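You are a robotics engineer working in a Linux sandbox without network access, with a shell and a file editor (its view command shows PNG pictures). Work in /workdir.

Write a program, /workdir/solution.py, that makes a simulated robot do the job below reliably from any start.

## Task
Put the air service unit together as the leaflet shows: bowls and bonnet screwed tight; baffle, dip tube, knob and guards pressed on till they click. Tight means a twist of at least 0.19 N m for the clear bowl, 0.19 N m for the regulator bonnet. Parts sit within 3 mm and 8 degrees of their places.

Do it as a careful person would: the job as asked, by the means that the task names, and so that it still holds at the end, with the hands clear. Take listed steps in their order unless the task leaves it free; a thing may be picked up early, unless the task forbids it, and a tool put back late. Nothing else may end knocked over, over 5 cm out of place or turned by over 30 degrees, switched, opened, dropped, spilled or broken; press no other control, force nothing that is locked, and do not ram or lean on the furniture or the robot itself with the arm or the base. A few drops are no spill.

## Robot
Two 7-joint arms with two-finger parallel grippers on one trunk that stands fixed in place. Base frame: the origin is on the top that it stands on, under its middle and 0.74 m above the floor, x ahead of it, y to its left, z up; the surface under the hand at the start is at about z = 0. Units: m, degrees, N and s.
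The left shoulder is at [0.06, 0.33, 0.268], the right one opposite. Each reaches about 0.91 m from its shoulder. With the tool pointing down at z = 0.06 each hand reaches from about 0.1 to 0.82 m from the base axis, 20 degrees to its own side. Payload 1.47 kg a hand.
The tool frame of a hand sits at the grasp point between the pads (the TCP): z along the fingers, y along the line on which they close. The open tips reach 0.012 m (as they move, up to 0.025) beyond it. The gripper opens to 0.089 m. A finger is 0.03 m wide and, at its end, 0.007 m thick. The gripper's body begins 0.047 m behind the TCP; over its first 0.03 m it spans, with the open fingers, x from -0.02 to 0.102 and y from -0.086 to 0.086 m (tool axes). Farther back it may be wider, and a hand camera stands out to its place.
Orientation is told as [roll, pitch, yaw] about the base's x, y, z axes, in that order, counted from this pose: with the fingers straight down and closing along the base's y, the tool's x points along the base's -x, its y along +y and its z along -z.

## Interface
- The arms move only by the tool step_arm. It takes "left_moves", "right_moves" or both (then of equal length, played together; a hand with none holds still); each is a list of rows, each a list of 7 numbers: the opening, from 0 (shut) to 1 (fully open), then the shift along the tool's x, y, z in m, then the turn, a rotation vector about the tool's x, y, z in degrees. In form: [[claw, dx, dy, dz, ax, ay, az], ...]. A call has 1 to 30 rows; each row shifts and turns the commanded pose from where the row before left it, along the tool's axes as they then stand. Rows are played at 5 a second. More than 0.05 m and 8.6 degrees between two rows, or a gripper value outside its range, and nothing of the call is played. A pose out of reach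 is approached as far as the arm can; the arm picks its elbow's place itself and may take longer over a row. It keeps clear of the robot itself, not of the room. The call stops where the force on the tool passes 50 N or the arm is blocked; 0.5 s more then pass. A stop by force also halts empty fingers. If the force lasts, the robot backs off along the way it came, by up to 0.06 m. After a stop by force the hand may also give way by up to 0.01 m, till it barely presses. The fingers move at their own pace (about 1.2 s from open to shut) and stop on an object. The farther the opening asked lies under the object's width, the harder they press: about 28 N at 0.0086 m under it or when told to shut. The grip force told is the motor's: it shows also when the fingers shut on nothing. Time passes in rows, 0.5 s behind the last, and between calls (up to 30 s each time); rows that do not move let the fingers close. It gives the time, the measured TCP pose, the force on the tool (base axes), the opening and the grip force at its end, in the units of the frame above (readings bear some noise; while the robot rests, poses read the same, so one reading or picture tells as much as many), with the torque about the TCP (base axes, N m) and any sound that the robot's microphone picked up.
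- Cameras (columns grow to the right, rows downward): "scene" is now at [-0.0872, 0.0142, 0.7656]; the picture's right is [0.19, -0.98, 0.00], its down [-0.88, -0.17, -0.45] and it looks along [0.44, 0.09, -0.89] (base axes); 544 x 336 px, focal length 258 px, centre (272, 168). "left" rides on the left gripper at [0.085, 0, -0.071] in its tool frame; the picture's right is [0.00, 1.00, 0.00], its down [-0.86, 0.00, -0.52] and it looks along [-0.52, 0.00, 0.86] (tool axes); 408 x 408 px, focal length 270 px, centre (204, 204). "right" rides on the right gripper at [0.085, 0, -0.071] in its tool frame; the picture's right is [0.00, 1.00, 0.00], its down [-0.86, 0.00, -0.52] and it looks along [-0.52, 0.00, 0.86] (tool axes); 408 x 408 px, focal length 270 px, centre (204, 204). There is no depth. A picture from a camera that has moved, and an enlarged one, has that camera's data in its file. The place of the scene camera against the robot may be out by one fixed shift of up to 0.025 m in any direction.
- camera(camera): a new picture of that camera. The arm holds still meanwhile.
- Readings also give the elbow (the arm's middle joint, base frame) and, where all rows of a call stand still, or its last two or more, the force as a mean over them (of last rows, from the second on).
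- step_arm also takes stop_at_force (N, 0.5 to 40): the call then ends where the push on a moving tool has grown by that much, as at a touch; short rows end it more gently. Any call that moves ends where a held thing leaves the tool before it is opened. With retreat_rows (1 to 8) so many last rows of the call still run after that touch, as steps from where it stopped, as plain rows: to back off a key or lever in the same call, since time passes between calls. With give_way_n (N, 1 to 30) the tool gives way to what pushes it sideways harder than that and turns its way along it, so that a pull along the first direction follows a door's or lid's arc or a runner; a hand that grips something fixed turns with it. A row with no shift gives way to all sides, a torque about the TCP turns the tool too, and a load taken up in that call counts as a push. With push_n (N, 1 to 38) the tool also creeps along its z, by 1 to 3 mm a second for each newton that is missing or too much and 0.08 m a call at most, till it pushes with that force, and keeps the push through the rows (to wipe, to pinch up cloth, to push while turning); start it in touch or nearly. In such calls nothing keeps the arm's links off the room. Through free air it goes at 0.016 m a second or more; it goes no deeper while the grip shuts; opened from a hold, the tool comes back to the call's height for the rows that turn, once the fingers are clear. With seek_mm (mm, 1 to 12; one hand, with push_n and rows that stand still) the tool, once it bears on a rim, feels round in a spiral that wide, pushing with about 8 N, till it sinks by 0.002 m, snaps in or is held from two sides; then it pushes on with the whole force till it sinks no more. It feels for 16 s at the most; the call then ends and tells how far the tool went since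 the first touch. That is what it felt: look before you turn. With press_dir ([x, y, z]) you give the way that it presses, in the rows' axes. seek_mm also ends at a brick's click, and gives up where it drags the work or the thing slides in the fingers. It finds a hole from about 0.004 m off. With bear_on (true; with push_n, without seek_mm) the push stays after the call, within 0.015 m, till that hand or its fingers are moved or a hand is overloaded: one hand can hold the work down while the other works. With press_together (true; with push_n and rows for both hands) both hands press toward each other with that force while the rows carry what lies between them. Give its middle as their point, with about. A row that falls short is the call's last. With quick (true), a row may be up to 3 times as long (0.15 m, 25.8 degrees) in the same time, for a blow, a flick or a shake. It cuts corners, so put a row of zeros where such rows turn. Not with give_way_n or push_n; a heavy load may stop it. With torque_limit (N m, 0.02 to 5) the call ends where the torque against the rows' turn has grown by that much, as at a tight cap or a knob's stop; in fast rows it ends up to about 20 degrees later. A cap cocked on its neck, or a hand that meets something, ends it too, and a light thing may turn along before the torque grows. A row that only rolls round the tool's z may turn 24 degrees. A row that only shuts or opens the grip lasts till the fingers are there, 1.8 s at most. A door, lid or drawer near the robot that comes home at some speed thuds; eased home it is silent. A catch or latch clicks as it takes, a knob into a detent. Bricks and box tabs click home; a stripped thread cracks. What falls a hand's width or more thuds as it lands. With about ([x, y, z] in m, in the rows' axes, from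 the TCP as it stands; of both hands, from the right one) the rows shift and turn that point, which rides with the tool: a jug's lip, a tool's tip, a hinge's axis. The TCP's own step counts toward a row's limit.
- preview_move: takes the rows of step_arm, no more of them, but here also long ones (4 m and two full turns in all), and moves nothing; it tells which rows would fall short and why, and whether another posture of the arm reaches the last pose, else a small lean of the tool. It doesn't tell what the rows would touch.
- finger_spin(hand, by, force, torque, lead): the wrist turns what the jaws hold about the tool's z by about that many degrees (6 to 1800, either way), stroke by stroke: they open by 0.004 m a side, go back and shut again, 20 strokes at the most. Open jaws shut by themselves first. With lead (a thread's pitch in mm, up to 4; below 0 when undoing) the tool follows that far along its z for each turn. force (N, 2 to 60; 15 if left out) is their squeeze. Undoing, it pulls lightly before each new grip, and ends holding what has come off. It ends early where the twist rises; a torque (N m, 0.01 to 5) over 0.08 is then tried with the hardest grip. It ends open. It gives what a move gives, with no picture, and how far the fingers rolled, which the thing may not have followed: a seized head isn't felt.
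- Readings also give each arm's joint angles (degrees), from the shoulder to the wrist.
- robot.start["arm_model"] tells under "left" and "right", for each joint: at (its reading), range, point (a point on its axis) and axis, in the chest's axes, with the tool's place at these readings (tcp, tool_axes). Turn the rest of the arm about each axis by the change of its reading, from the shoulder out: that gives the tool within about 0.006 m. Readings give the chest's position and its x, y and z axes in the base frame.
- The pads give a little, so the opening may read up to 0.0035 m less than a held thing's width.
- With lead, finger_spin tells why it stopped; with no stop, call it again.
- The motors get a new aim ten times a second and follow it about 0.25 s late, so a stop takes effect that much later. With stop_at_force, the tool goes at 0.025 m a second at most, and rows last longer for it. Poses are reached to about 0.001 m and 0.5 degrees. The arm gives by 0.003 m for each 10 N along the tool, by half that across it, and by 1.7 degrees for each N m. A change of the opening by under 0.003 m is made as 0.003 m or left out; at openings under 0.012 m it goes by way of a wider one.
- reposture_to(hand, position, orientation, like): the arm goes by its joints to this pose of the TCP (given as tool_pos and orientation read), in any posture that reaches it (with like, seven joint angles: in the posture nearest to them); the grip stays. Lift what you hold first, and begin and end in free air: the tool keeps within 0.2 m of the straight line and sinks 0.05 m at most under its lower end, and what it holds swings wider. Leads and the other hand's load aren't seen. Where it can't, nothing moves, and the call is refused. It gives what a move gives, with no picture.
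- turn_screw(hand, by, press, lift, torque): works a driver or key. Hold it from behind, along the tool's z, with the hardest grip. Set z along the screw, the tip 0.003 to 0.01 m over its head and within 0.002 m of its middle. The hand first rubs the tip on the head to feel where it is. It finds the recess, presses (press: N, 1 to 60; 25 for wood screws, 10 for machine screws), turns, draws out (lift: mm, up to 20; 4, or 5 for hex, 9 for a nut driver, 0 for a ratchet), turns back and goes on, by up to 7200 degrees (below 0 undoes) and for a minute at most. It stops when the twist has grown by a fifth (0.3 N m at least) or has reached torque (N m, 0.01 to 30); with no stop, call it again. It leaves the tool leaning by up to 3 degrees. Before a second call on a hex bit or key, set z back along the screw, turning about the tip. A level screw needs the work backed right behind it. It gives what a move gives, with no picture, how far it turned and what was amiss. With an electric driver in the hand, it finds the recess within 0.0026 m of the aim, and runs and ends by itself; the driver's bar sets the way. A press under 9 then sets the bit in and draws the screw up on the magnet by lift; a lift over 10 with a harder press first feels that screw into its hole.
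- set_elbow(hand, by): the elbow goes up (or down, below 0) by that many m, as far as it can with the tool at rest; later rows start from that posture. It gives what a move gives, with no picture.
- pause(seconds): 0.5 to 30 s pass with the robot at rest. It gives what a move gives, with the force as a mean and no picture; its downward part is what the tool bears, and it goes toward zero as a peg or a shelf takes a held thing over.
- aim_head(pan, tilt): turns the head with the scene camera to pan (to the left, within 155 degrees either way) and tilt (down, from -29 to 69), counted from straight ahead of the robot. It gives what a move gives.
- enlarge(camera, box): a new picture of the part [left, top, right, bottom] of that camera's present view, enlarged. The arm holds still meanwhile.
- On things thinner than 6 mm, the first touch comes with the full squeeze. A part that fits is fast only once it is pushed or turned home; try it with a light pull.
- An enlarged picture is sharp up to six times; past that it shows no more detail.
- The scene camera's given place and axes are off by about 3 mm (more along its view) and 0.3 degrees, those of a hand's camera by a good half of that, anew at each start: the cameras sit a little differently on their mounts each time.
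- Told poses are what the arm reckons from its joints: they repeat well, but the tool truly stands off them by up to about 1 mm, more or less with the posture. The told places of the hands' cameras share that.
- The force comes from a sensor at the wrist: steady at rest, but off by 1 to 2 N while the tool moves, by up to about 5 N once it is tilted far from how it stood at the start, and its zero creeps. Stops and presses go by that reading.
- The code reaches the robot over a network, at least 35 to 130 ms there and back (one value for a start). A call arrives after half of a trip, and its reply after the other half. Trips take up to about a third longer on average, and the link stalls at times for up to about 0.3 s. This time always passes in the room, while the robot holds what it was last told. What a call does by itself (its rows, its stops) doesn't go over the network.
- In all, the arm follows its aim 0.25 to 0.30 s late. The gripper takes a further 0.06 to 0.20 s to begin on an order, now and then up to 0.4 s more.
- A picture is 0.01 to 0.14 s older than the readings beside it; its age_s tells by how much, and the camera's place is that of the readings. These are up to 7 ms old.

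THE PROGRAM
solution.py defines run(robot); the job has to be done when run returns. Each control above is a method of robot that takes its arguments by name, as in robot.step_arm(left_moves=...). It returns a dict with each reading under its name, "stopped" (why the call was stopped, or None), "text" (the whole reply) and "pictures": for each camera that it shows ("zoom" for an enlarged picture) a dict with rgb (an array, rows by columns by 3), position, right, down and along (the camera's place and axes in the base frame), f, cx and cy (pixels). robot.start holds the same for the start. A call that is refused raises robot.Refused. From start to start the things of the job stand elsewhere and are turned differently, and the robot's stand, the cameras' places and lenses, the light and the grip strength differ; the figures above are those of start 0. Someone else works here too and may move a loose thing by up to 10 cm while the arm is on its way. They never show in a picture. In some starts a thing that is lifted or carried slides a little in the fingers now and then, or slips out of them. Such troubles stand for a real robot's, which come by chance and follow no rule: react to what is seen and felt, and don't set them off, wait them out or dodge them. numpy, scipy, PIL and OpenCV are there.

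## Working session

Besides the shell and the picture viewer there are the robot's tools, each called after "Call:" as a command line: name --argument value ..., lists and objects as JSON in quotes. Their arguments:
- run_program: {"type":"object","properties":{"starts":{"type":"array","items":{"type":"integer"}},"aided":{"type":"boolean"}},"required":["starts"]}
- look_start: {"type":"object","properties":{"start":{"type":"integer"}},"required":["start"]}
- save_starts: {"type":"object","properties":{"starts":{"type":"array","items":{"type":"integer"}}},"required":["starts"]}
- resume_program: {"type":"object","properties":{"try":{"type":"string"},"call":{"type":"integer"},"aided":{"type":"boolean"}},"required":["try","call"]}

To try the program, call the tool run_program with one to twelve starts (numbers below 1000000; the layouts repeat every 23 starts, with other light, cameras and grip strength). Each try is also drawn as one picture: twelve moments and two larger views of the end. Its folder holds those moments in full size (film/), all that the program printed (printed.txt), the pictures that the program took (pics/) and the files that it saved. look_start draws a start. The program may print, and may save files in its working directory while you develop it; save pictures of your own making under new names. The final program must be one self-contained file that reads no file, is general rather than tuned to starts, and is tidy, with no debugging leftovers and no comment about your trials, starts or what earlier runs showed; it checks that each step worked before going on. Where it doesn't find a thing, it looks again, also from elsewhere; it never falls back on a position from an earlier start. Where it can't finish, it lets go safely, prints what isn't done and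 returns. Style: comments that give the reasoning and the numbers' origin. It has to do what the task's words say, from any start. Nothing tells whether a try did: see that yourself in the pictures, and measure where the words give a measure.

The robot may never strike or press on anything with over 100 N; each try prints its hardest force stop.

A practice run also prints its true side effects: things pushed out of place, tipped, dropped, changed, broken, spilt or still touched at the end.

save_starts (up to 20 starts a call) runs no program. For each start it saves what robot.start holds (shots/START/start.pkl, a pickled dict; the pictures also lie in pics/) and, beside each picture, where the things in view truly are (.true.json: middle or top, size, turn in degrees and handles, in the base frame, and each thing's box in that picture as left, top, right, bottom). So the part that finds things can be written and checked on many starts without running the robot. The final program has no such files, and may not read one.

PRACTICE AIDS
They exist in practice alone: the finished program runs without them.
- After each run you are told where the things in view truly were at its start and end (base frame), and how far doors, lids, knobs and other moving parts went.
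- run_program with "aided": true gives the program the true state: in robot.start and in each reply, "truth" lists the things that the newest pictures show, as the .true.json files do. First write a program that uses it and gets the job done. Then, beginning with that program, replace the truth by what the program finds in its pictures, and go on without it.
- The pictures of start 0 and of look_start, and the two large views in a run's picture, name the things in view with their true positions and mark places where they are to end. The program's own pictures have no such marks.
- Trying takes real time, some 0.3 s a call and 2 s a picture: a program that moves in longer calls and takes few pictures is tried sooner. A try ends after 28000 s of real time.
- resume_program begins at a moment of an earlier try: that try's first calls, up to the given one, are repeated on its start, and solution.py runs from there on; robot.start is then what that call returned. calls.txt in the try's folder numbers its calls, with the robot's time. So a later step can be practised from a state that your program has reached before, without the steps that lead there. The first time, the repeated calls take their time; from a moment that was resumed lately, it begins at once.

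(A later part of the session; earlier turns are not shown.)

```bash
cd /workdir; cat src/50_arm.py
```

```text
# ---------------------------------------------------------------- the arms

FULL_GAP = 0.089
HALF_FINGER = 0.016   # half a finger's width
HOVER = 0.09          # the hand comes straight down on things from this far above them
TOUCH = 4.0           # N; above what the force reading is off by while the tool moves
LEG = 36              # degrees that a joint turns at most in one move through free air
SWINGS = (0, -35, 35, -70, 70)   # the elbow's places that are tried
DICE = np.random.default_rng(0)


def tip_reach(gap):
    """How far the tips stand beyond the TCP: the fingers swing on links 55 mm long, and reach
    farthest (25.7 mm) at an opening of 18 mm."""
    return 0.0257 - 0.055 + math.sqrt(0.055 ** 2 - ((gap - 0.018) / 2) ** 2)


def gripper_balls(gap):
    """Balls (x, y, z, radius in the tool's axes) that fill the gripper at this opening."""
    tip, pad = tip_reach(gap), gap / 2
    knuckle = (0.048 + 0.36 * gap, -0.040 - 0.33 * gap)
    side = [(x, pad + 0.0035, tip - z, 0.004) for x in np.linspace(-0.013, 0.013, 5)
            for z in (0.003, 0.009, 0.016, 0.024, 0.033, 0.042)]
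    side += [(0, pad + 0.007, tip - z, 0.008) for z in (0.018, 0.028, 0.038)]
    side += [(0, y, z, 0.012) for y, z in spaced((pad + 0.009, tip - 0.047), knuckle, 4)]
    side += [(x, y, -0.055, 0.009) for x in (-0.015, 0.015) for y in (0.008, 0.025, 0.042)]
    side += [(0, 0.030, -0.072, 0.025), (0, 0.022, -0.100, 0.032), (0, 0.015, -0.130, 0.037)]
    middle = [(0, 0, -0.072, 0.025), (-0.045, 0, -0.099, 0.027),   # palm, and the box on its back
              (0.094, 0, -0.081, 0.021), (0.07, 0, -0.097, 0.01), (0.05, 0, -0.11, 0.01)]   # camera
    return np.vstack([side, np.array(side) * [1, -1, 1, 1], middle])


def leaning(lean, yaw):
    """Tool axes with the camera toward the heading `yaw` and its side raised by `lean`."""
    return turn(Z, yaw) @ turn(Y, -lean) @ frame(-Z, X)


def carried(balls, positions, axes):
    """The centres of tool-fixed balls for a batch of tool poses."""
    return positions[:, None] + balls[:, :3] @ axes.transpose(0, 2, 1)


def nearest(a, a_radii, b, b_radii):
    """The least gap between two sets of balls, for each member of a batch."""
    square = (a * a).sum(-1)[..., :, None] + (b * b).sum(-1)[..., None, :] - 2 * a @ np.swapaxes(b, -1, -2)
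    return (np.sqrt(np.maximum(square, 0)) - a_radii[:, None] - b_radii).min((-1, -2))


class Chain:
    """An arm's joints, from the model that the robot tells; works on batches of postures."""

    UPPER, FORE, WRIST, ELBOW = slice(7, 13), slice(13, 26), slice(26, 31), slice(7, 20)   # of its balls

    def __init__(self, start, side):
        model, chest = start["arm_model"][side], np.array(start["chest axes"]).T
        self.at, (self.low, self.high) = np.array(model["at"]), np.array(model["range"]).T
        self.points = np.array(model["point"]) @ chest.T + start["chest position"]
        self.joints = np.array([unit(a) for a in model["axis"]]) @ chest.T
        self.tcp = chest @ model["tcp"] + start["chest position"]
        self.tool = Rotation.from_matrix(chest @ np.array(model["tool_axes"]).T).as_matrix()
        self.mirror = -1 if side == "left" else 1

    def forward(self, postures):
        """Joint points, joint axes, TCP and tool axes."""
        postures = np.atleast_2d(postures)
        rotation, shift = np.tile(np.eye(3), (len(postures), 1, 1)), np.zeros((len(postures), 3))
        points, joints = np.empty((2, len(postures), 7, 3))
        for j, (point, joint) in enumerate(zip(self.points, self.joints)):
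            points[:, j], joints[:, j] = rotation @ point + shift, rotation @ joint
            by, cross = np.radians(postures[:, j] - self.at[j])[:, None, None], np.cross(np.eye(3), joint)
            rotation = rotation @ (np.eye(3) + np.sin(by) * cross + (1 - np.cos(by)) * (cross @ cross))
            shift = points[:, j] - rotation @ point
        return points, joints, rotation @ self.tcp + shift, rotation @ self.tool

    def solve(self, positions, axes, postures, rounds=25):
        """Damped Newton steps to these tool poses. The third joint, which swings the elbow, is kept."""
        postures, free = np.array(postures, float), [0, 1, 3, 4, 5, 6]
        for _ in range(rounds):
            points, joints, tcp, tool = self.forward(postures)
            twist = Rotation.from_matrix(axes @ tool.transpose(0, 2, 1)).as_rotvec()
            miss = np.hstack([positions - tcp, 0.3 * twist])
            slopes = np.concatenate([np.cross(joints, tcp[:, None] - points), 0.3 * joints], 2)[:, free]
            step = np.linalg.solve(slopes @ slopes.transpose(0, 2, 1) + 1e-4 * np.eye(6), slopes @ miss[..., None])[..., 0]
            postures[:, free] += np.degrees(step / np.maximum(1, 2 * np.abs(step).max(1, keepdims=True)))
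        postures[:, ::2] = (postures[:, ::2] + 180) % 360 - 180
        inside = ((postures > self.low + 6) & (postures < self.high - 6)).all(1)
        return postures, inside & (np.linalg.norm(miss, axis=1) < 5e-4)

    def postures(self, positions, axes, swings):
        """Elbow-up postures that reach these poses, and the number of the pose that each reaches."""
        wrists = positions - 0.25 * axes[:, :, 2] - self.points[0]
        bearings = self.mirror * np.degrees(np.arctan2(wrists[:, 1], wrists[:, 0]))
        seeds = [(bearing - s, -10, s, 125, roll, 65, 0) for bearing in bearings for s in swings for roll in (-45, 45)]
        which = np.repeat(np.arange(len(positions)), 2 * len(swings))
        found, good = self.solve(positions[which], axes[which], seeds)
        good[1::2] &= ~(good[::2] & (np.abs(found[::2] - found[1::2]).max(1) < 2))
        return found[good], which[good]

    def balls(self, postures):
        """Balls that fill the arm (the links sit beside their joints), and the tool's pose."""
        points, joints, tcp, tool = self.forward(postures)
        shoulder, elbow, wrist, flange = points[:, 1], points[:, 3], points[:, 4], points[:, 6]
        up, fore = (points[:, 2] - shoulder) / 0.293, joints[:, 4] * self.mirror
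        a, b, c = (joints[:, j] * self.mirror for j in (1, 3, 5))
        links = [(shoulder - 0.23 * Z, shoulder, 0.052, 6), (shoulder - 0.02 * a, shoulder, 0.052, 1),
                 (shoulder + 0.085 * a, shoulder + 0.085 * a + 0.12 * up, 0.052, 3),
                 (shoulder + 0.13 * up, shoulder + 0.23 * up, 0.052, 3),
                 (elbow + 0.02 * b, elbow - 0.085 * b, 0.052, 3),
                 (elbow - 0.08 * b + 0.05 * fore, wrist - 0.25 * fore - 0.075 * b, 0.05, 2),
                 (wrist - 0.26 * fore, wrist - 0.14 * fore, 0.045, 4),
                 (wrist - 0.11 * fore - 0.045 * c, wrist - 0.07 * c, 0.04, 4),
                 (wrist, flange - 0.095 * tool[:, :, 2], 0.047, 3), (flange - 0.05 * tool[:, :, 2], flange, 0.042, 2)]
        centres = np.stack([p + k * (q - p) for p, q, _, n in links for k in np.linspace(0, 1, n)], 1)
        return centres, np.concatenate([[r] * n for _, _, r, n in links]), tcp, tool


class Hand:
    """One arm with its gripper and camera. `aim` is the commanded pose, which the robot keeps from
    call to call; the tool itself rests up to a millimetre off it."""

    def __init__(self, link, side):
        self.link, self.side, self.chain = link, side, Chain(link.reply, side)
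        self.room = self.other = self.part = self.pick = None
        self.parked, self.stows = None, []   # where it waits, and the postures in which it could
        self.aim, self.opening = self.pose, FULL_GAP
        self.fix, self.stations = np.zeros(6), None
        self.lens = Picture(link.reply["pictures"][side])
        position, axes = self.pose
        self.camera = axes.T @ (self.lens.eye - position), axes.T @ self.lens.axes

    def reading(self, name):
        return np.array(self.link.reply[f"{self.side}_{name}"], float)

    @property
    def pose(self):
        turned = Rotation.from_euler("xyz", self.reading("orientation"), degrees=True)
        return self.reading("tool_pos"), turned.as_matrix() @ TOOL_DOWN

    @property
    def posture(self):
        return self.reading("joint angles")

    @property
    def gap(self):
        return float(self.reading("finger_gap"))

    def held(self):
        """Where the held part's foot is, and its axis."""
        position, axes = self.pose
        return position + axes @ self.part.grip.base, axes @ self.part.grip.axis

    def holds(self):
        return self.part is not None and self.gap > self.part.kind.squeeze(self.part.grip.gap)[1]

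    def check_hold(self):
        if not self.holds():
            raise Trouble(f"the {self.part.kind.name} slipped out of the fingers")

    # -- seeing

    def view(self, pose=None):
        position, axes = self.pose if pose is None else pose
        return View(position + axes @ self.camera[0], axes @ self.camera[1], self.lens.f,
                    self.lens.middle, self.lens.size, self.fix)

    def look(self, points=None, box=None):
        """A picture from this hand, enlarged round the points or to the box if either is given. The
        camera's told place is off by a millimetre or two in a way that doesn't turn with the hand,
        so it is reckoned from the tool's instead."""
        picture = self.link.picture(self.side, box if points is None else self.view().box_round(points))
        picture.told_eye = self.pose[0] + picture.told_axes @ self.camera[1].T @ self.camera[0]
        picture.mount(self.fix)
        return picture

    def fingers(self):
        position, axes = self.pose
        tip, pad = tip_reach(self.gap), self.gap / 2
        return [Box((-HALF_FINGER, y, -0.05), (HALF_FINGER, y + 0.010, tip), position, axes)
                for y in (pad, -pad - 0.010)]

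    def in_the_way(self):
        """Clouds of points whose hulls hide the gripper, and what it holds, in its own pictures."""
        position, axes = self.pose
        tip, pad = tip_reach(self.gap), self.gap / 2
        finger = [(pad, tip), (pad + 0.008, tip), (pad, tip - 0.05), (pad + 0.015, tip - 0.05), (pad + 0.015, tip - 0.014)]
        links = [(pad, tip - 0.05), (pad + 0.004, tip - 0.034), (pad + 0.02, tip - 0.034), (0.004, -0.06),
                 (0.064 + 0.36 * self.gap, -0.032 - 0.33 * self.gap), (0.064 + 0.36 * self.gap, -0.08), (0.004, -0.08)]
        clouds = [[(x, side * y, z) for y, z in outline for x in (-half, half)]
                  for outline, half in ((finger, HALF_FINGER), (links, 0.02)) for side in (1, -1)]
        held = self.part.shape.solids(*self.held()) if self.part else []
        return [position + np.array(cloud) @ axes.T for cloud in clouds] + [solid.points() for solid in held]

    # -- keeping clear

    def robot_solids(self):
        """The mast, and the arms' columns with their feet and the plugs behind them."""
        feet = [flat(hand.chain.points[0]) for hand in (self, self.other)]
        return MAST + [solid for foot in feet for solid in (
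            Rod(foot, foot + 0.16 * Z, 0.054), Rod(foot, foot + 0.012 * Z, 0.063), Box((-0.115, -0.03, 0), (0, 0.03, 0.065), foot))]

    def tool_balls(self, gap=None):
        balls = gripper_balls(self.gap if gap is None else gap)
        if self.part is None:
            return balls
        points = self.part.shape.surface(self.part.grip.base, self.part.grip.axis, 10).reshape(-1, 3)
        if self.part.slid:   # it may have swung any way between the pads
            points = np.vstack([points @ turn(Y, swung) for swung in range(-90, 91, 30)])[::3]
            points = points[points[:, 2] > -0.04]
        return np.vstack([balls, np.hstack([points, np.full((len(points), 1), 2 * MM)])])

    def body(self, posture=None, with_tool=True):
        """The centres and radii of all this arm's balls."""
        centres, radii, tcp, tool = self.chain.balls(self.posture if posture is None else posture)
        balls = self.tool_balls()[:None if with_tool else 0]
        return np.vstack([centres[0], carried(balls, tcp, tool)[0]]), np.concatenate([radii, balls[:, 3]])

    def tool_slack(self, positions, axes, balls, solids):
        """How far the gripper stays from the solids and the robot's stand at each of these poses."""
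        centres = carried(balls, positions, axes)
        gaps = np.minimum(distance_to(solids, centres), distance_to(self.robot_solids(), centres) - 0.008)
        return (gaps - balls[:, 3]).min(1)

    def arm_slack(self, postures, balls, stows):
        """How far the arm stays from the room, from itself and from the other arm in each of these
        postures, less a margin for the coarseness of its balls. The elbow gets 30 mm, since the
        robot sets it up to that far from where it is asked to, and a wall doesn't give."""
        centres, radii, tcp, tool = self.chain.balls(postures)
        moving, wrist, inner = slice(Chain.UPPER.start, None), Chain.WRIST, slice(0, Chain.UPPER.stop)
        margins = np.full(len(radii), 0.008)
        margins[Chain.ELBOW] = 0.03
        gaps = np.minimum(distance_to(self.room.solids(), centres[:, moving], 0.15) - margins[moving],
                          distance_to(MAST + [TABLE], centres[:, moving], 0.15) - 0.008)
        slack = (gaps - radii[moving]).min(1)
        coarse = balls[(balls[:, 3] > 5 * MM) | (np.arange(len(balls)) % 3 == 0)]
        hand = np.concatenate([centres[:, wrist], carried(coarse, tcp, tool)], 1)
        sizes = np.concatenate([radii[wrist], coarse[:, 3]])
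        slack = np.minimum(slack, nearest(hand, sizes, centres[:, inner], radii[inner]) - 0.012)
        slack = np.minimum(slack, nearest(hand[:, 5:], sizes[5:], centres[:, Chain.FORE], radii[Chain.FORE]) - 0.012)
        whole = np.concatenate([centres[:, Chain.UPPER.start:wrist.start], hand], 1)
        sizes = np.concatenate([radii[Chain.UPPER.start:wrist.start], sizes])
        return np.minimum(slack, [nearest(whole, sizes, *self.other.body(stow)) - 0.012 for stow in stows])

    def slack(self, postures, gap=None):
        balls = self.tool_balls(gap)
        _, _, tcp, tool = self.chain.forward(postures)
        return np.minimum(self.arm_slack(postures, balls, [self.other.posture])[0],
                          self.tool_slack(tcp, tool, balls, self.room.solids() + [TABLE]))

    def strain(self, postures):
        """A cost for postures that are twisted, stretched, near a joint's end, near a singular wrist or far away."""
        room_left = np.minimum(postures - self.chain.low, self.chain.high - postures)
        return (np.abs(postures[:, 2]) / 150 + np.maximum(0, np.abs(postures[:, 4]) - 70) / 60
                + np.maximum(0, 20 - room_left).sum(1) / 15 + np.maximum(0, 20 - np.abs(postures[:, 5])) / 20
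                + np.maximum(0, 75 - postures[:, 3]) / 25 + np.abs(postures - self.posture).max(1) / 600)

    def options(self, positions, axes, swings=SWINGS, gap=None, least=0.015):
        """Clear postures for free-air poses: (cost, number of the pose, posture), best first."""
        postures, which = self.chain.postures(np.array(positions), np.array(axes), swings)
        if not len(postures):
            return []
        slack = self.slack(postures, gap)
        cost = self.strain(postures) + np.maximum(0, 0.04 - slack) * 25
        return [(cost[i], which[i], postures[i]) for i in np.argsort(cost) if slack[i] > least]

    def approaches(self, positions, axes, balls, solids, rises=HOVER * Z, tight=False, sweeps=None):
        """Ways of coming down on these poses from `rises` above them, and of going on by `sweeps`,
        while the other hand waits: (cost, number of the pose, posture above it, the other's
        posture), best first. The robot's own guard holds an arm back at a slack of 5 mm or so;
        only a tight spot is worth trying that."""
        way = [positions + share * rises for share in np.linspace(1, 0, 5)]
        if sweeps is not None:
            way += [positions + share * sweeps for share in np.linspace(0, 1, 13)[1:]]
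            way += [way[-1] + share * rises for share in np.linspace(0, 1, 5)[1:]]
        slack = np.ones(len(positions))
        for points in way[4:] + way[:4]:
            clear = np.flatnonzero(slack > 0.002)
            if len(clear):
                slack[clear] = np.minimum(slack[clear], self.tool_slack(points[clear], axes[clear], balls, solids))
        clear = np.flatnonzero(slack > (0.002 if tight else 0.004))
        above, which = self.chain.postures(way[0][clear], axes[clear], SWINGS) if len(clear) else ([], [])
        if not len(above):
            return []
        which, stows = clear[which], self.other.stows if tight else [self.other.parked]
        postures, good = [above], True
        for points in way[4::4]:
            reached, solved = self.chain.solve(points[which], axes[which], postures[-1], rounds=8)
            good &= solved & (np.abs(reached - postures[-1]).max(1) < 45)
            postures.append(reached)
        spare = np.min([self.arm_slack(each, balls, stows) for each in postures], 0).clip(max=0.04)
        stow, spare = spare.argmax(0), spare.max(0)
        good &= spare > (0 if tight else 0.015)
        cost = (np.mean([self.strain(each) for each in postures], 0) + (0.04 - spare) * 25
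                + np.maximum(0, 0.015 - spare) * 150 + np.maximum(0, 0.015 - slack[which]) * 120)
        return [(cost[i], which[i], above[i], stows[stow[i]]) for i in np.argsort(cost) if good[i]]

    # -- moving through free air

    def route(self, goal):
        """A chain of postures to the goal with clear joint-space lines between them. The lines of a
        random road map are checked only as the shortest way comes to need them."""
        start, pace = self.posture, np.array([0.5, 0.5, 0.35, 0.4, 0.25, 0.25, 0.1]) * math.pi / 180
        ends = self.slack(np.array([start, goal]))

        def clear(a, b):
            way = spaced(a, b, int(np.abs(b - a) @ pace / 0.012) + 2)
            need = np.minimum(0.02, np.minimum(ends[0] - 0.002 + 0.05 * np.abs(way - start) @ pace,
                                               ends[1] - 0.002 + 0.05 * np.abs(way - goal) @ pace))
            return (self.slack(way) > need).all()

        if clear(start, goal):
            return [goal]
        _, _, tcp, tool = self.chain.forward(np.array([start, goal] * 2))
        lifted, good = self.chain.solve(tcp + np.outer([0.07, 0.07, 0.16, 0.16], Z), tool, [start, goal] * 2)
        for spread in (15, 30, 50, 20, 40):
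            nodes = start + DICE.random((90, 1)) * (goal - start) + DICE.normal(0, spread, (90, 7))
            nodes = np.clip(nodes - [0, 0, 0, spread / 2, 0, 0, 0], self.chain.low + 8, self.chain.high - 8)
            nodes = np.vstack([start, goal, lifted[good], nodes[self.slack(nodes) > 0.025]])
            length, known = np.abs(nodes[:, None] - nodes) @ pace + 0.15, set()
            for _ in range(150):
                before = dijkstra(length, indices=1, return_predecessors=True)[1]
                if before[0] < 0:
                    break
                way = [0]
                while way[-1] != 1:
                    way.append(before[way[-1]])
                for a, b in zip(way, way[1:]):
                    if (a, b) not in known and not clear(nodes[a], nodes[b]):
                        length[a, b] = length[b, a] = 0
                        break
                    known.add((a, b))
                else:
                    return list(nodes[way[1:]])
        raise NoWay(f"the {self.side} arm finds no clear way")

    def travel(self, goal, pose=None):
        """Go to a posture; `pose` is the tool's exact pose there. On a long move the robot strays
        from the joints' straight line by a hand's width and more, so the route is given in legs."""
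        route = [self.posture] + self.route(goal)
        legs = [leg for a, b in zip(route, route[1:]) for leg in spaced(a, b, 2 + int(np.abs(b - a).max() / LEG))[1:]]
        for leg in legs:
            _, _, tcp, tool = self.chain.forward(leg)
            if not self.reposture(*(pose if pose and leg is legs[-1] else (tcp[0], tool[0])), leg):
                raise NoWay(f"the robot won't move its {self.side} arm that way")

    def travel_to_any(self, ways):
        """Go to the first of these (position, axes, posture) to which there is a way."""
        for position, axes, posture in ways[:5]:
            try:
                return self.travel(posture, (position, axes))
            except NoWay:
                continue
        raise NoWay(f"the {self.side} hand can't get where it should")

    def reposture(self, position, axes, posture):
        """One joint-space line; tells whether the robot took it."""
        angles = Rotation.from_matrix(axes @ TOOL_DOWN).as_euler("xyz", degrees=True)
        try:
            self.link.call("reposture_to", hand=self.side, position=position.tolist(),
                           orientation=angles.tolist(), like=posture.tolist())
        except Trouble:
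            return False
        if self.link.reply["stopped"] or norm(self.pose[0] - position) > 0.01:
            self.aim = self.pose
            if self.part:
                self.check_hold()
            raise Trouble(f"the {self.side} arm was stopped on its way")
        self.aim = position, axes
        return True

    def go(self, positions, axes, costs=None, **how):
        """Go to the best of these free-air poses that can be reached."""
        options = self.options(positions, axes, **how)
        if costs is not None:
            options.sort(key=lambda option: option[0] + costs[option[1]])
        self.travel_to_any([(positions[k], axes[k], posture) for _, k, posture in options])

    # -- moving along straight lines

    def rows(self, position, axes, step):
        start, facing = self.aim
        twist = Rotation.from_matrix(facing.T @ axes).as_rotvec(degrees=True)
        count = max(1, math.ceil(norm(position - start) / step), math.ceil(norm(twist) / 7))
        each, rows = Rotation.from_rotvec(twist / count, degrees=True).as_matrix(), []
        for _ in range(count):
            rows.append([self.opening / FULL_GAP, *(facing.T @ (position - start) / count), *(twist / count)])
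            facing = facing @ each
        return np.array(rows).tolist()

    def play(self, rows, **how):
        return self.link.call("step_arm", **{f"{self.side}_moves": rows}, **how)

    def move(self, position, axes=None, step=0.02, **how):
        """Move in a straight line; tells whether the tool got there without being stopped."""
        start, axes = self.aim[0], self.aim[1] if axes is None else axes
        rows = self.rows(position, axes, step)
        for first in range(0, len(rows), 30):
            if self.play(rows[first:first + 30], **how)["stopped"]:
                # A stop leaves the aim on the line, as far along as the tool got.
                way = (position - start) / max(norm(position - start), 1e-9)
                along = start + way * np.dot(self.pose[0] - start, way)
                self.aim = (along, axes) if angle(axes[:, 0], self.pose[1][:, 0]) < 1 else self.pose
                break
        else:
            self.aim = position, axes
        if norm(self.pose[0] - self.aim[0]) > 0.012:
            self.aim = self.pose
            return False
        return not self.link.reply["stopped"]

    def feel(self, position, axes=None, step=0.005):
        """Move slowly, and stop at a touch; tells whether the way was free."""
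        return self.move(position, axes, step, stop_at_force=TOUCH)

    @contextmanager
    def dipping(self, up=Z):
        """Whatever happens meanwhile, the hand comes up again to this height, the given way."""
        height = self.aim[0][2]
        try:
            yield
        finally:
            self.move(self.aim[0] + up * (height - self.aim[0][2]) / up[2], step=0.015)

    def still(self, rows, **how):
        return self.play([[self.opening / FULL_GAP, 0, 0, 0, 0, 0, 0]] * rows, **how)

    def open(self, gap):
        before, self.opening = self.opening, float(np.clip(gap, 0, FULL_GAP))
        if self.opening != before:
            self.still(1)

    def push(self, force, rows, **how):
        """Creep along the fingers till they push with this force."""
        self.still(rows, push_n=force, **how)
        self.aim = self.pose[0], self.aim[1]


class Link:
    """The robot's controls, with the newest reply and the sounds heard so far."""

    def __init__(self, robot):
        self.robot, self.reply, self.sounds = robot, robot.start, []

    def call(self, control, **arguments):
        try:
            reply = getattr(self.robot, control)(**arguments)
        except self.robot.Refused as refusal:
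            raise Trouble(f"{control} was refused: {refusal}") from None
        self.reply = {**self.reply, **reply}
        if reply.get("heard"):
            self.sounds.append(str(reply["heard"]))
        return reply

    def clicked(self, since):
        return any("snap" in sound or "click" in sound for sound in self.sounds[since:])

    def picture(self, camera, box=None):
        if box is None:
            return Picture(self.call("camera", camera=camera)["pictures"][camera])
        return Picture(self.call("enlarge", camera=camera, box=box)["pictures"]["zoom"])
```

```bash
cd /workdir; cat src/70_plan.py
```

```text
# ---------------------------------------------------------------- planning grips

MARGIN = 0.014   # the fingers come down this much wider than what they are to take
NARROW = 0.008   # or this much, in a tight spot
LEANS = range(-45, 76, 15)   # of the hand; with its camera low it can lean less
YAWS = range(0, 360, 15)
ROLLS = range(-32, 33, 8)


def cheapest(options):
    return sorted(options, key=lambda option: option.cost)


def slanted(degrees):
    """In the tool's axes, the direction that leans that far from the wrist toward the camera."""
    return np.array([math.sin(math.radians(degrees)), 0, -math.cos(math.radians(degrees))])


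@dataclass
class Grip:
    """A part's foot and axis in the tool's axes, the width between the pads, and how sure it is."""
    base: np.ndarray
    axis: np.ndarray
    gap: float
    cost: float = 0.0

    def tool_at(self, base, axes):
        return base - axes @ self.base


def upright_grip(kind):
    gap = 2 * kind.shape.widest(kind.hold, kind.shape.height)
    return Grip((tip_reach(gap) + kind.hold) * Z, -Z, gap)


@cache
def pad_places(kind, slant):
    """Grips with the part's axis at this slant, surest first. The pads have to bear on a good
    length of the widest thing between them, also when they land 1.5 mm off."""
    shape, axis, error = kind.shape, slanted(slant), 1.5 * MM
    levels = np.arange(0.5 * MM, shape.height, MM)
    radii, across = shape.radius_at(levels), np.linspace(-1, 1, 9)
    spine = levels[:, None] * axis
    section = (spine[:, None] + (radii[:, None] * across)[..., None] * slanted(slant + 90)).reshape(-1, 3)
    thickness = (radii[:, None] * np.sqrt(1 - across ** 2)).ravel()
    low, high = spine.min(0) - 0.012, spine.max(0) + 0.03
    grips = []
    for x in np.arange(low[0], high[0] - 0.016, 2 * MM):
        for z in np.arange(low[2], high[2], MM):
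            half = thickness[(np.abs(section[:, 0] - x) < 0.015 + error) & (section[:, 2] < z + error)].max(initial=0)
            borne = ((radii > half - 0.3 * MM) & (np.abs(spine[:, 0] - x) < 0.015 - error)
                     & (spine[:, 2] < z - error) & (spine[:, 2] > z - 0.03))
            if borne.sum() >= min(5, (radii > half - 0.3 * MM).sum()):   # 5 mm, or all of a thin rim
                centre = spine[borne].mean(0)
                cost = (6 / borne.sum() + abs(centre[0] - x) * 20 + norm(centre - shape.bulk * axis) * 10
                        + max(0, 0.010 - (z - centre[2])) * 40)
                grips.append(Grip(np.array([-x, 0, tip_reach(2 * half) - z]), axis, round(2 * half, 4), cost))
    return cheapest(grips)


@cache
def floor_balls(gap):
    """The gripper's balls, grown by what they are to keep off the table: 1 mm for the fingers,
    9 mm for the rest."""
    balls = gripper_balls(gap)
    balls[:, 3] += np.where(balls[:, 2] < -0.04, 0.009, 0.001)
    return balls


def lowest(gap, ups):
    """How far under the TCP the gripper needs room, if these directions of the tool point up."""
    return (floor_balls(gap)[:, 3] - ups @ floor_balls(gap)[:, :3].T).max(-1)


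def comes_off(kind, grip, gap, rise):
    """Whether the hand, opened this far, can make this move (in its axes) without touching the part."""
    balls = gripper_balls(gap)
    way = balls[:, :3] + np.linspace(0, 1, 10)[:, None, None] * rise
    return (distance_to(kind.shape.solids(grip.base, grip.axis), way) - balls[:, 3]).min() > 0.3 * (gap - grip.gap)


@cache
def find_grips(kind, slant, leans, tight):
    """Grips at this slant that keep off the table at each of the hand's leans, and from which the
    open hand can rise: the surest, at least 15 mm apart, and for a tight spot also those that
    hold the part farthest out toward each edge of the pads."""
    def free(grip):
        return all(comes_off(kind, grip, grip.gap + MARGIN, HOVER * slanted(lean)) for lean in leans)

    ups = np.array([slanted(lean) for lean in leans])
    lifts = np.array([kind.shape.lift(turn(Y, slant - lean) @ Z) for lean in leans])
    places = [grip for grip in pad_places(kind, slant) if (lifts - ups @ grip.base > lowest(grip.gap, ups)).all()]
    found = []
    for grip in places:
        if (not found or grip.cost < found[0].cost + 0.7) and all(abs((grip.base - other.base) @ grip.axis) > 0.015 for other in found):
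            found += [grip] * free(grip)
    for gap in {grip.gap for grip in found} if tight else ():
        for side in (-90, -45, 135, 180, -135, 90):
            outward = sorted((grip for grip in places if grip.gap == gap), key=lambda grip: grip.cost - 400 * grip.base @ slanted(side))
            grip = next(filter(free, outward))
            found += [grip] * all(norm(grip.base - other.base) > 0.002 for other in found)
    return found


@cache
def turnings(kind, now, raising, tight):
    """Ways to take a part that rests at the tilt `now` and put it down again, either as it lay or
    nearer to upright: (cost, lean, lean at the putting down, grip). Close over the mat the hand
    can't lean far enough to stand a small part up. Let go within two thirds of the way to its
    tipping point, the part drops into its rest by itself."""
    landings, found = {now: 0}, []
    if raising:
        tipping = {rest: kind.shape.tipping(rest) for rest in kind.rests if rest < now}
        landings = {rest + past: 2 * past / tipping[rest] + 2 * (rest > 0)
                    for rest in tipping for past in range(0, 2 * tipping[rest] // 3 + 1, 4)}
    for lean in LEANS:
        for sense in (1, -1) if now else (1,):
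            ways = []
            for tilt, cost in landings.items():
                down = lean + sense * (now - tilt)
                grips = find_grips(kind, lean + sense * now, (lean, down), tight) if -50 < down < 80 else []
                ways += [(cost + (lean ** 2 + down ** 2) / 6000, down, grips)] * bool(grips)
            for cost, down, grips in sorted(ways, key=lambda way: way[0] + way[2][0].cost)[:1]:
                found += [(cost, lean, down, grip) for grip in grips]
    return found


@cache
def pushing_poses(height):
    """Poses in which the shut fingers' broad or narrow side pushes a part of this height along x,
    with its back at the origin: their costs, positions and axes. The hand may lean any way that
    leaves that side square to the push, and the tips need only just cover the part's middle."""
    balls, found = gripper_balls(0), []
    for pitch, roll, yaw in product((-40, -20, 0, 20), range(-60, 61, 15), YAWS[::6]):
        axes = turn(Y, pitch) @ turn(X, roll) @ leaning(0, yaw)
        position = (lowest(0, axes[2]) + MM) * Z
        x, y, z = (position + balls[:, :3] @ axes.T).T
        fronts, tips = np.where(z - balls[:, 3] < height, x + balls[:, 3], -1), y[z < 0.011]
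        if len(tips) and balls[fronts.argmax(), 2] > 0:
            found += [((pitch ** 2 + roll ** 2) / 6000 + 25 * abs(side - tips.mean()), position - [fronts.max(), side, 0], axes)
                      for side in (tips.min(), tips.mean(), tips.max())]
    return [np.array(values) for values in zip(*found)]


@dataclass
class Pick:
    """One way to take a part that lies at `end` (foot and axis): the hand, opened to `gap`, comes
    to `posture` and goes down by `rise`, while the other one waits at `stow`. If `lean_down` is
    not None, the part is to be put down again at that lean. If `sweep` is not None, the shut
    fingers come down beside the part and only push it that far."""
    cost: float
    part: Part
    end: tuple
    hand: Hand
    grip: Grip
    gap: float
    lean: float
    axes: np.ndarray
    rise: np.ndarray
    posture: np.ndarray
    stow: np.ndarray
    lean_down: float = None
    sweep: np.ndarray = None

    def position(self):
        return self.grip.tool_at(self.end[0], self.axes)


class Planner:
    """Finds how to get a part into the upright grip. One that lies, or that can't be reached from
    straight above, is first taken with a leaning hand and stood on a free spot."""

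    def __init__(self, room, hands):
        self.room, self.hands = room, hands
        self.failures = []   # the picks that went wrong

    def failed(self, position, axes):
        """How many picks much like this one have gone wrong: within 30 mm and some 25 degrees."""
        return sum(norm(position - pick.position()) < 0.03 and norm(axes - pick.axes) < 0.6 for pick in self.failures)

    def picks(self, part, base, axis, grip, lean, tight):
        """The best way for each hand to take the part in this pose, with this grip and lean. In a
        tight spot the fingers open less, and may come in slantwise or rolled round a lying part."""
        gap, solids = grip.gap + (NARROW if tight else MARGIN), self.room.solids(part)
        if abs(axis[2]) > 0.99:
            axes = np.array([leaning(lean, yaw) for yaw in YAWS])
        else:
            toward_camera = (leaning(lean, 0) @ grip.axis)[0] > 0
            facing = leaning(lean, math.degrees(math.atan2(axis[1], axis[0])) + (0 if toward_camera else 180))
            axes = np.array([turn(axis, roll) @ facing for roll in (ROLLS if tight else [0])])
        rises = np.tile(HOVER * Z, (len(axes), 1))
        if tight:
            slantwise = [HOVER * unit(Z - facing[:, 2]) for facing in axes]
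            axes, rises = np.vstack([axes, axes]), np.vstack([rises, slantwise])
            fits = grip.tool_at(base, axes)[:, 2] > np.maximum(lowest(gap, axes[:, 2]), lowest(grip.gap, axes[:, 2])) - 0.5 * MM
            free = cache(lambda rise: comes_off(part.kind, grip, gap, np.array(rise)))
            fits &= [free(tuple((rise @ facing).round(4))) for rise, facing in zip(rises, axes)]
            axes, rises = axes[fits], rises[fits]
        positions, found = grip.tool_at(base, axes), []
        for hand in self.hands if len(axes) else ():
            # It counts against a pick if something would stand between the camera and the part.
            sight = np.linspace(positions + axes @ hand.camera[0], base + axis * part.shape.height / 2, 20)
            blind = distance_to(solids, sight).min(0) < 0.008
            options = [Pick(cost + grip.cost + blind[k] + self.failed(positions[k], axes[k]), part, (base, axis), hand,
                            grip, gap, lean, axes[k], rises[k], posture, stow)
                       for cost, k, posture, stow in hand.approaches(positions, axes, gripper_balls(gap), solids, rises, tight)]
            found += cheapest(options)[:1]
        return found

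    def changes(self, part, base, axis, raising, tight=False):
        """Ways to take the part from this pose and put it down elsewhere, raised or as it lay."""
        kind, ends, found = part.kind, [(base, axis)], []
        if kind.reversible and abs(axis[2]) < 0.99:
            ends.append((base + kind.shape.height * axis, -axis))
        for base, axis in ends:
            for cost, lean, lean_down, grip in turnings(kind, round(angle(axis, Z)), raising, tight):
                for pick in self.picks(part, base, axis, grip, lean, tight):
                    pick.cost, pick.lean_down = pick.cost + cost, lean_down
                    found.append(pick)
        return cheapest(found)

    def sweeps(self, part):
        """Ways to push the part into the open, and rather toward the unit than away from it."""
        solids, balls, tries = self.room.solids(part), gripper_balls(0), []
        around = solids + self.hands[0].robot_solids()
        skin, middle = part.shape.surface(part.base, part.axis).reshape(-1, 3), flat(part.middle())
        costs, places, facings = pushing_poses(round(skin[:, 2].max(), 2))
        for yaw in YAWS:
            way, lengths = heading(yaw), np.arange(0, 0.25, 0.02)
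            space = distance_to(around, skin + lengths[:, None, None] * way, 0.05).min(1)
            open_way = np.minimum.accumulate(space) > min(space[0], 0.004) - 0.0015
            gains = open_way * ((space - space[0]) * 60 - lengths * (6 - 4 * way @ unit(self.room.origin - middle)))
            if gains.max() > 0.1:
                behind = middle + (((skin - middle) @ way).min() - 0.007) * way
                positions, axes = behind + places @ turn(Z, yaw).T, turn(Z, yaw) @ facings
                slack = self.hands[0].tool_slack(positions, axes, balls, solids)
                tries += [(costs[k] - gains.max() + self.failed(positions[k], axes[k]), max(0, 0.015 - slack[k]) * 120,
                           positions[k], axes[k], lengths[gains.argmax()] * way) for k in np.flatnonzero(slack > 0.002)]
        tries.sort(key=lambda each: each[0] + each[1])
        found = []
        for first in range(0, len(tries), 60):   # the arms' postures are slow to find
            costs, _, positions, axes, sweeps = map(np.array, zip(*tries[first:first + 60]))
            rises = np.array([HOVER * unit(Z - facing[:, 2]) for facing in axes])
            for hand in self.hands:
                for cost, k, posture, stow in hand.approaches(positions, axes, balls, solids, rises, True, sweeps):
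                    grip = Grip((part.base - positions[k]) @ axes[k], part.axis @ axes[k], 0)
                    found.append(Pick(cost + costs[k], part, (part.base, part.axis), hand, grip, 0, 0, axes[k], rises[k],
                                      posture, stow, sweep=sweeps[k]))
            if found and cheapest(found)[0].cost < costs[-1] + 2.5 + first / 300:
                break
        return found

    def free_spots(self, part, near, count=14):
        """Spots on the mat with room round them, near a point and spread out. A part that falls can
        roll some 0.2 m, so those near the mat's two open edges are shunned."""
        (front, right), (back, left) = self.room.mat
        grid = np.mgrid[front + 0.2:back - 0.1:0.02, right + 0.1:left - 0.1:0.02, 0:1].reshape(3, -1).T
        spots, inside = self.room.place(grid), (grid[:, :2] - [front, right]).min(1)
        columns = spots[:, None] + np.array([0.005, 0.05, 0.1])[:, None] * Z
        feet = [Rod(flat(hand.chain.points[0]), hand.chain.points[1], 0.15) for hand in self.hands]
        space = distance_to(self.room.solids(part) + self.hands[0].robot_solids() + feet, columns, 0.11).min(1)
        cost = (np.linalg.norm(spots - flat(near), axis=1) * 3 + (0.11 - space) * 25 + np.maximum(0, 0.27 - inside) * 15
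                + 99 * (space < part.shape.radius + 0.02))
        chosen = []
        for k in np.argsort(cost):
            if len(chosen) < count and cost[k] < 99 and all(norm(spots[k] - spots[other]) > 0.07 for other in chosen):
                chosen.append(k)
        return spots[chosen], cost[chosen]

    def put_down(self, part, hand, grip, lean, near, hover=HOVER):
        """Ways to put the part down at this lean so that it can be taken further from there, best
        first: the tool's position, axes and posture `hover` above the spot."""
        spots, costs = self.free_spots(part, near)
        axes = np.array([leaning(lean, yaw) for yaw in YAWS[::2]] * len(spots))
        spots, costs = (np.repeat(values, len(YAWS[::2]), 0) for values in (spots, costs))
        directions = axes @ grip.axis
        bases = spots + part.shape.lift(directions[0]) * Z - directions * [1, 1, 0] * part.shape.height / 2
        positions = bases - axes @ grip.base
        held = part.shape.surface(grip.base, grip.axis, 10).reshape(-1, 3)
        balls = np.vstack([gripper_balls(grip.gap + MARGIN), np.hstack([held, np.full((len(held), 1), 0.012)])])
        ways = hand.approaches(positions, axes, balls, self.room.solids(part), hover * Z)
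        ways.sort(key=lambda way: way[0] + costs[way[1]])
        onward, found = {}, {}
        for cost, k, posture, _ in ways:
            pose = (*spots[k], *directions[k].round(2))
            # Onward picks are slow to find, so a few will do; a good one that leans costs about 1.
            enough = found and (len(onward) > 10 or min(found.values())[0] < cost + costs[k] + 1)
            if pose not in onward and not enough and len(onward) < 40:
                onward[pose] = self.onward(part, *part.kind.settled(bases[k], directions[k]))
            if onward.get(pose) and k not in found:
                found[k] = cost + costs[k] + onward[pose][0].cost, k, posture
        return [(positions[k] + hover * Z, axes[k], posture) for _, k, posture in sorted(found.values())]

    def onward(self, part, base, axis):
        """The picks that bring a part in this pose nearer to the upright grip."""
        if axis[2] > 0.99:
            return cheapest(self.picks(part, base, Z, upright_grip(part.kind), 0, False))
        return self.changes(part, base, axis, True)

    def carries(self, parts, tight):
        """The untried picks that just take one of these parts to a better spot."""
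        return [pick for part in parts for pick in self.changes(part, part.base, part.axis, False, tight)
                if not self.failed(pick.position(), pick.axes)]

    def candidates(self, parts):
        """Lists of picks for these like parts, from the plainest to the last resort. The more picks
        have gone wrong on a spot, the sooner the part is moved from it by other means."""
        def tried_less_than(times):
            return [part for part in parts if sum(norm(pick.end[0] - part.base) < 0.02 for pick in self.failures) < times]

        yield [pick for part in tried_less_than(3) for pick in self.onward(part, part.base, part.axis)]
        yield self.carries(tried_less_than(5), False)
        yield self.carries(tried_less_than(2), True)
        yield [pick for part in parts for pick in self.sweeps(part)]
        yield self.carries([other for other in self.room.loose() if other not in parts
                            and any(norm(other.middle() - part.middle()) < 0.12 for part in parts)], True)
        yield [pick for part in parts for pick in self.changes(part, part.base, part.axis, False, True)]

    def plan(self, parts):
        """The best pick among these like parts."""
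        for picks in self.candidates(parts):
            for pick in sorted(picks, key=lambda pick: pick.cost + (pick.lean_down is not None))[:6]:
                if pick.lean_down is None or self.put_down(pick.part, pick.hand, pick.grip, pick.lean_down, pick.end[0]):
                    return pick
        for part in parts:
            part.lose()   # it may have been misjudged
        raise Trouble(f"no way to take the {parts[0].kind.name}")
```

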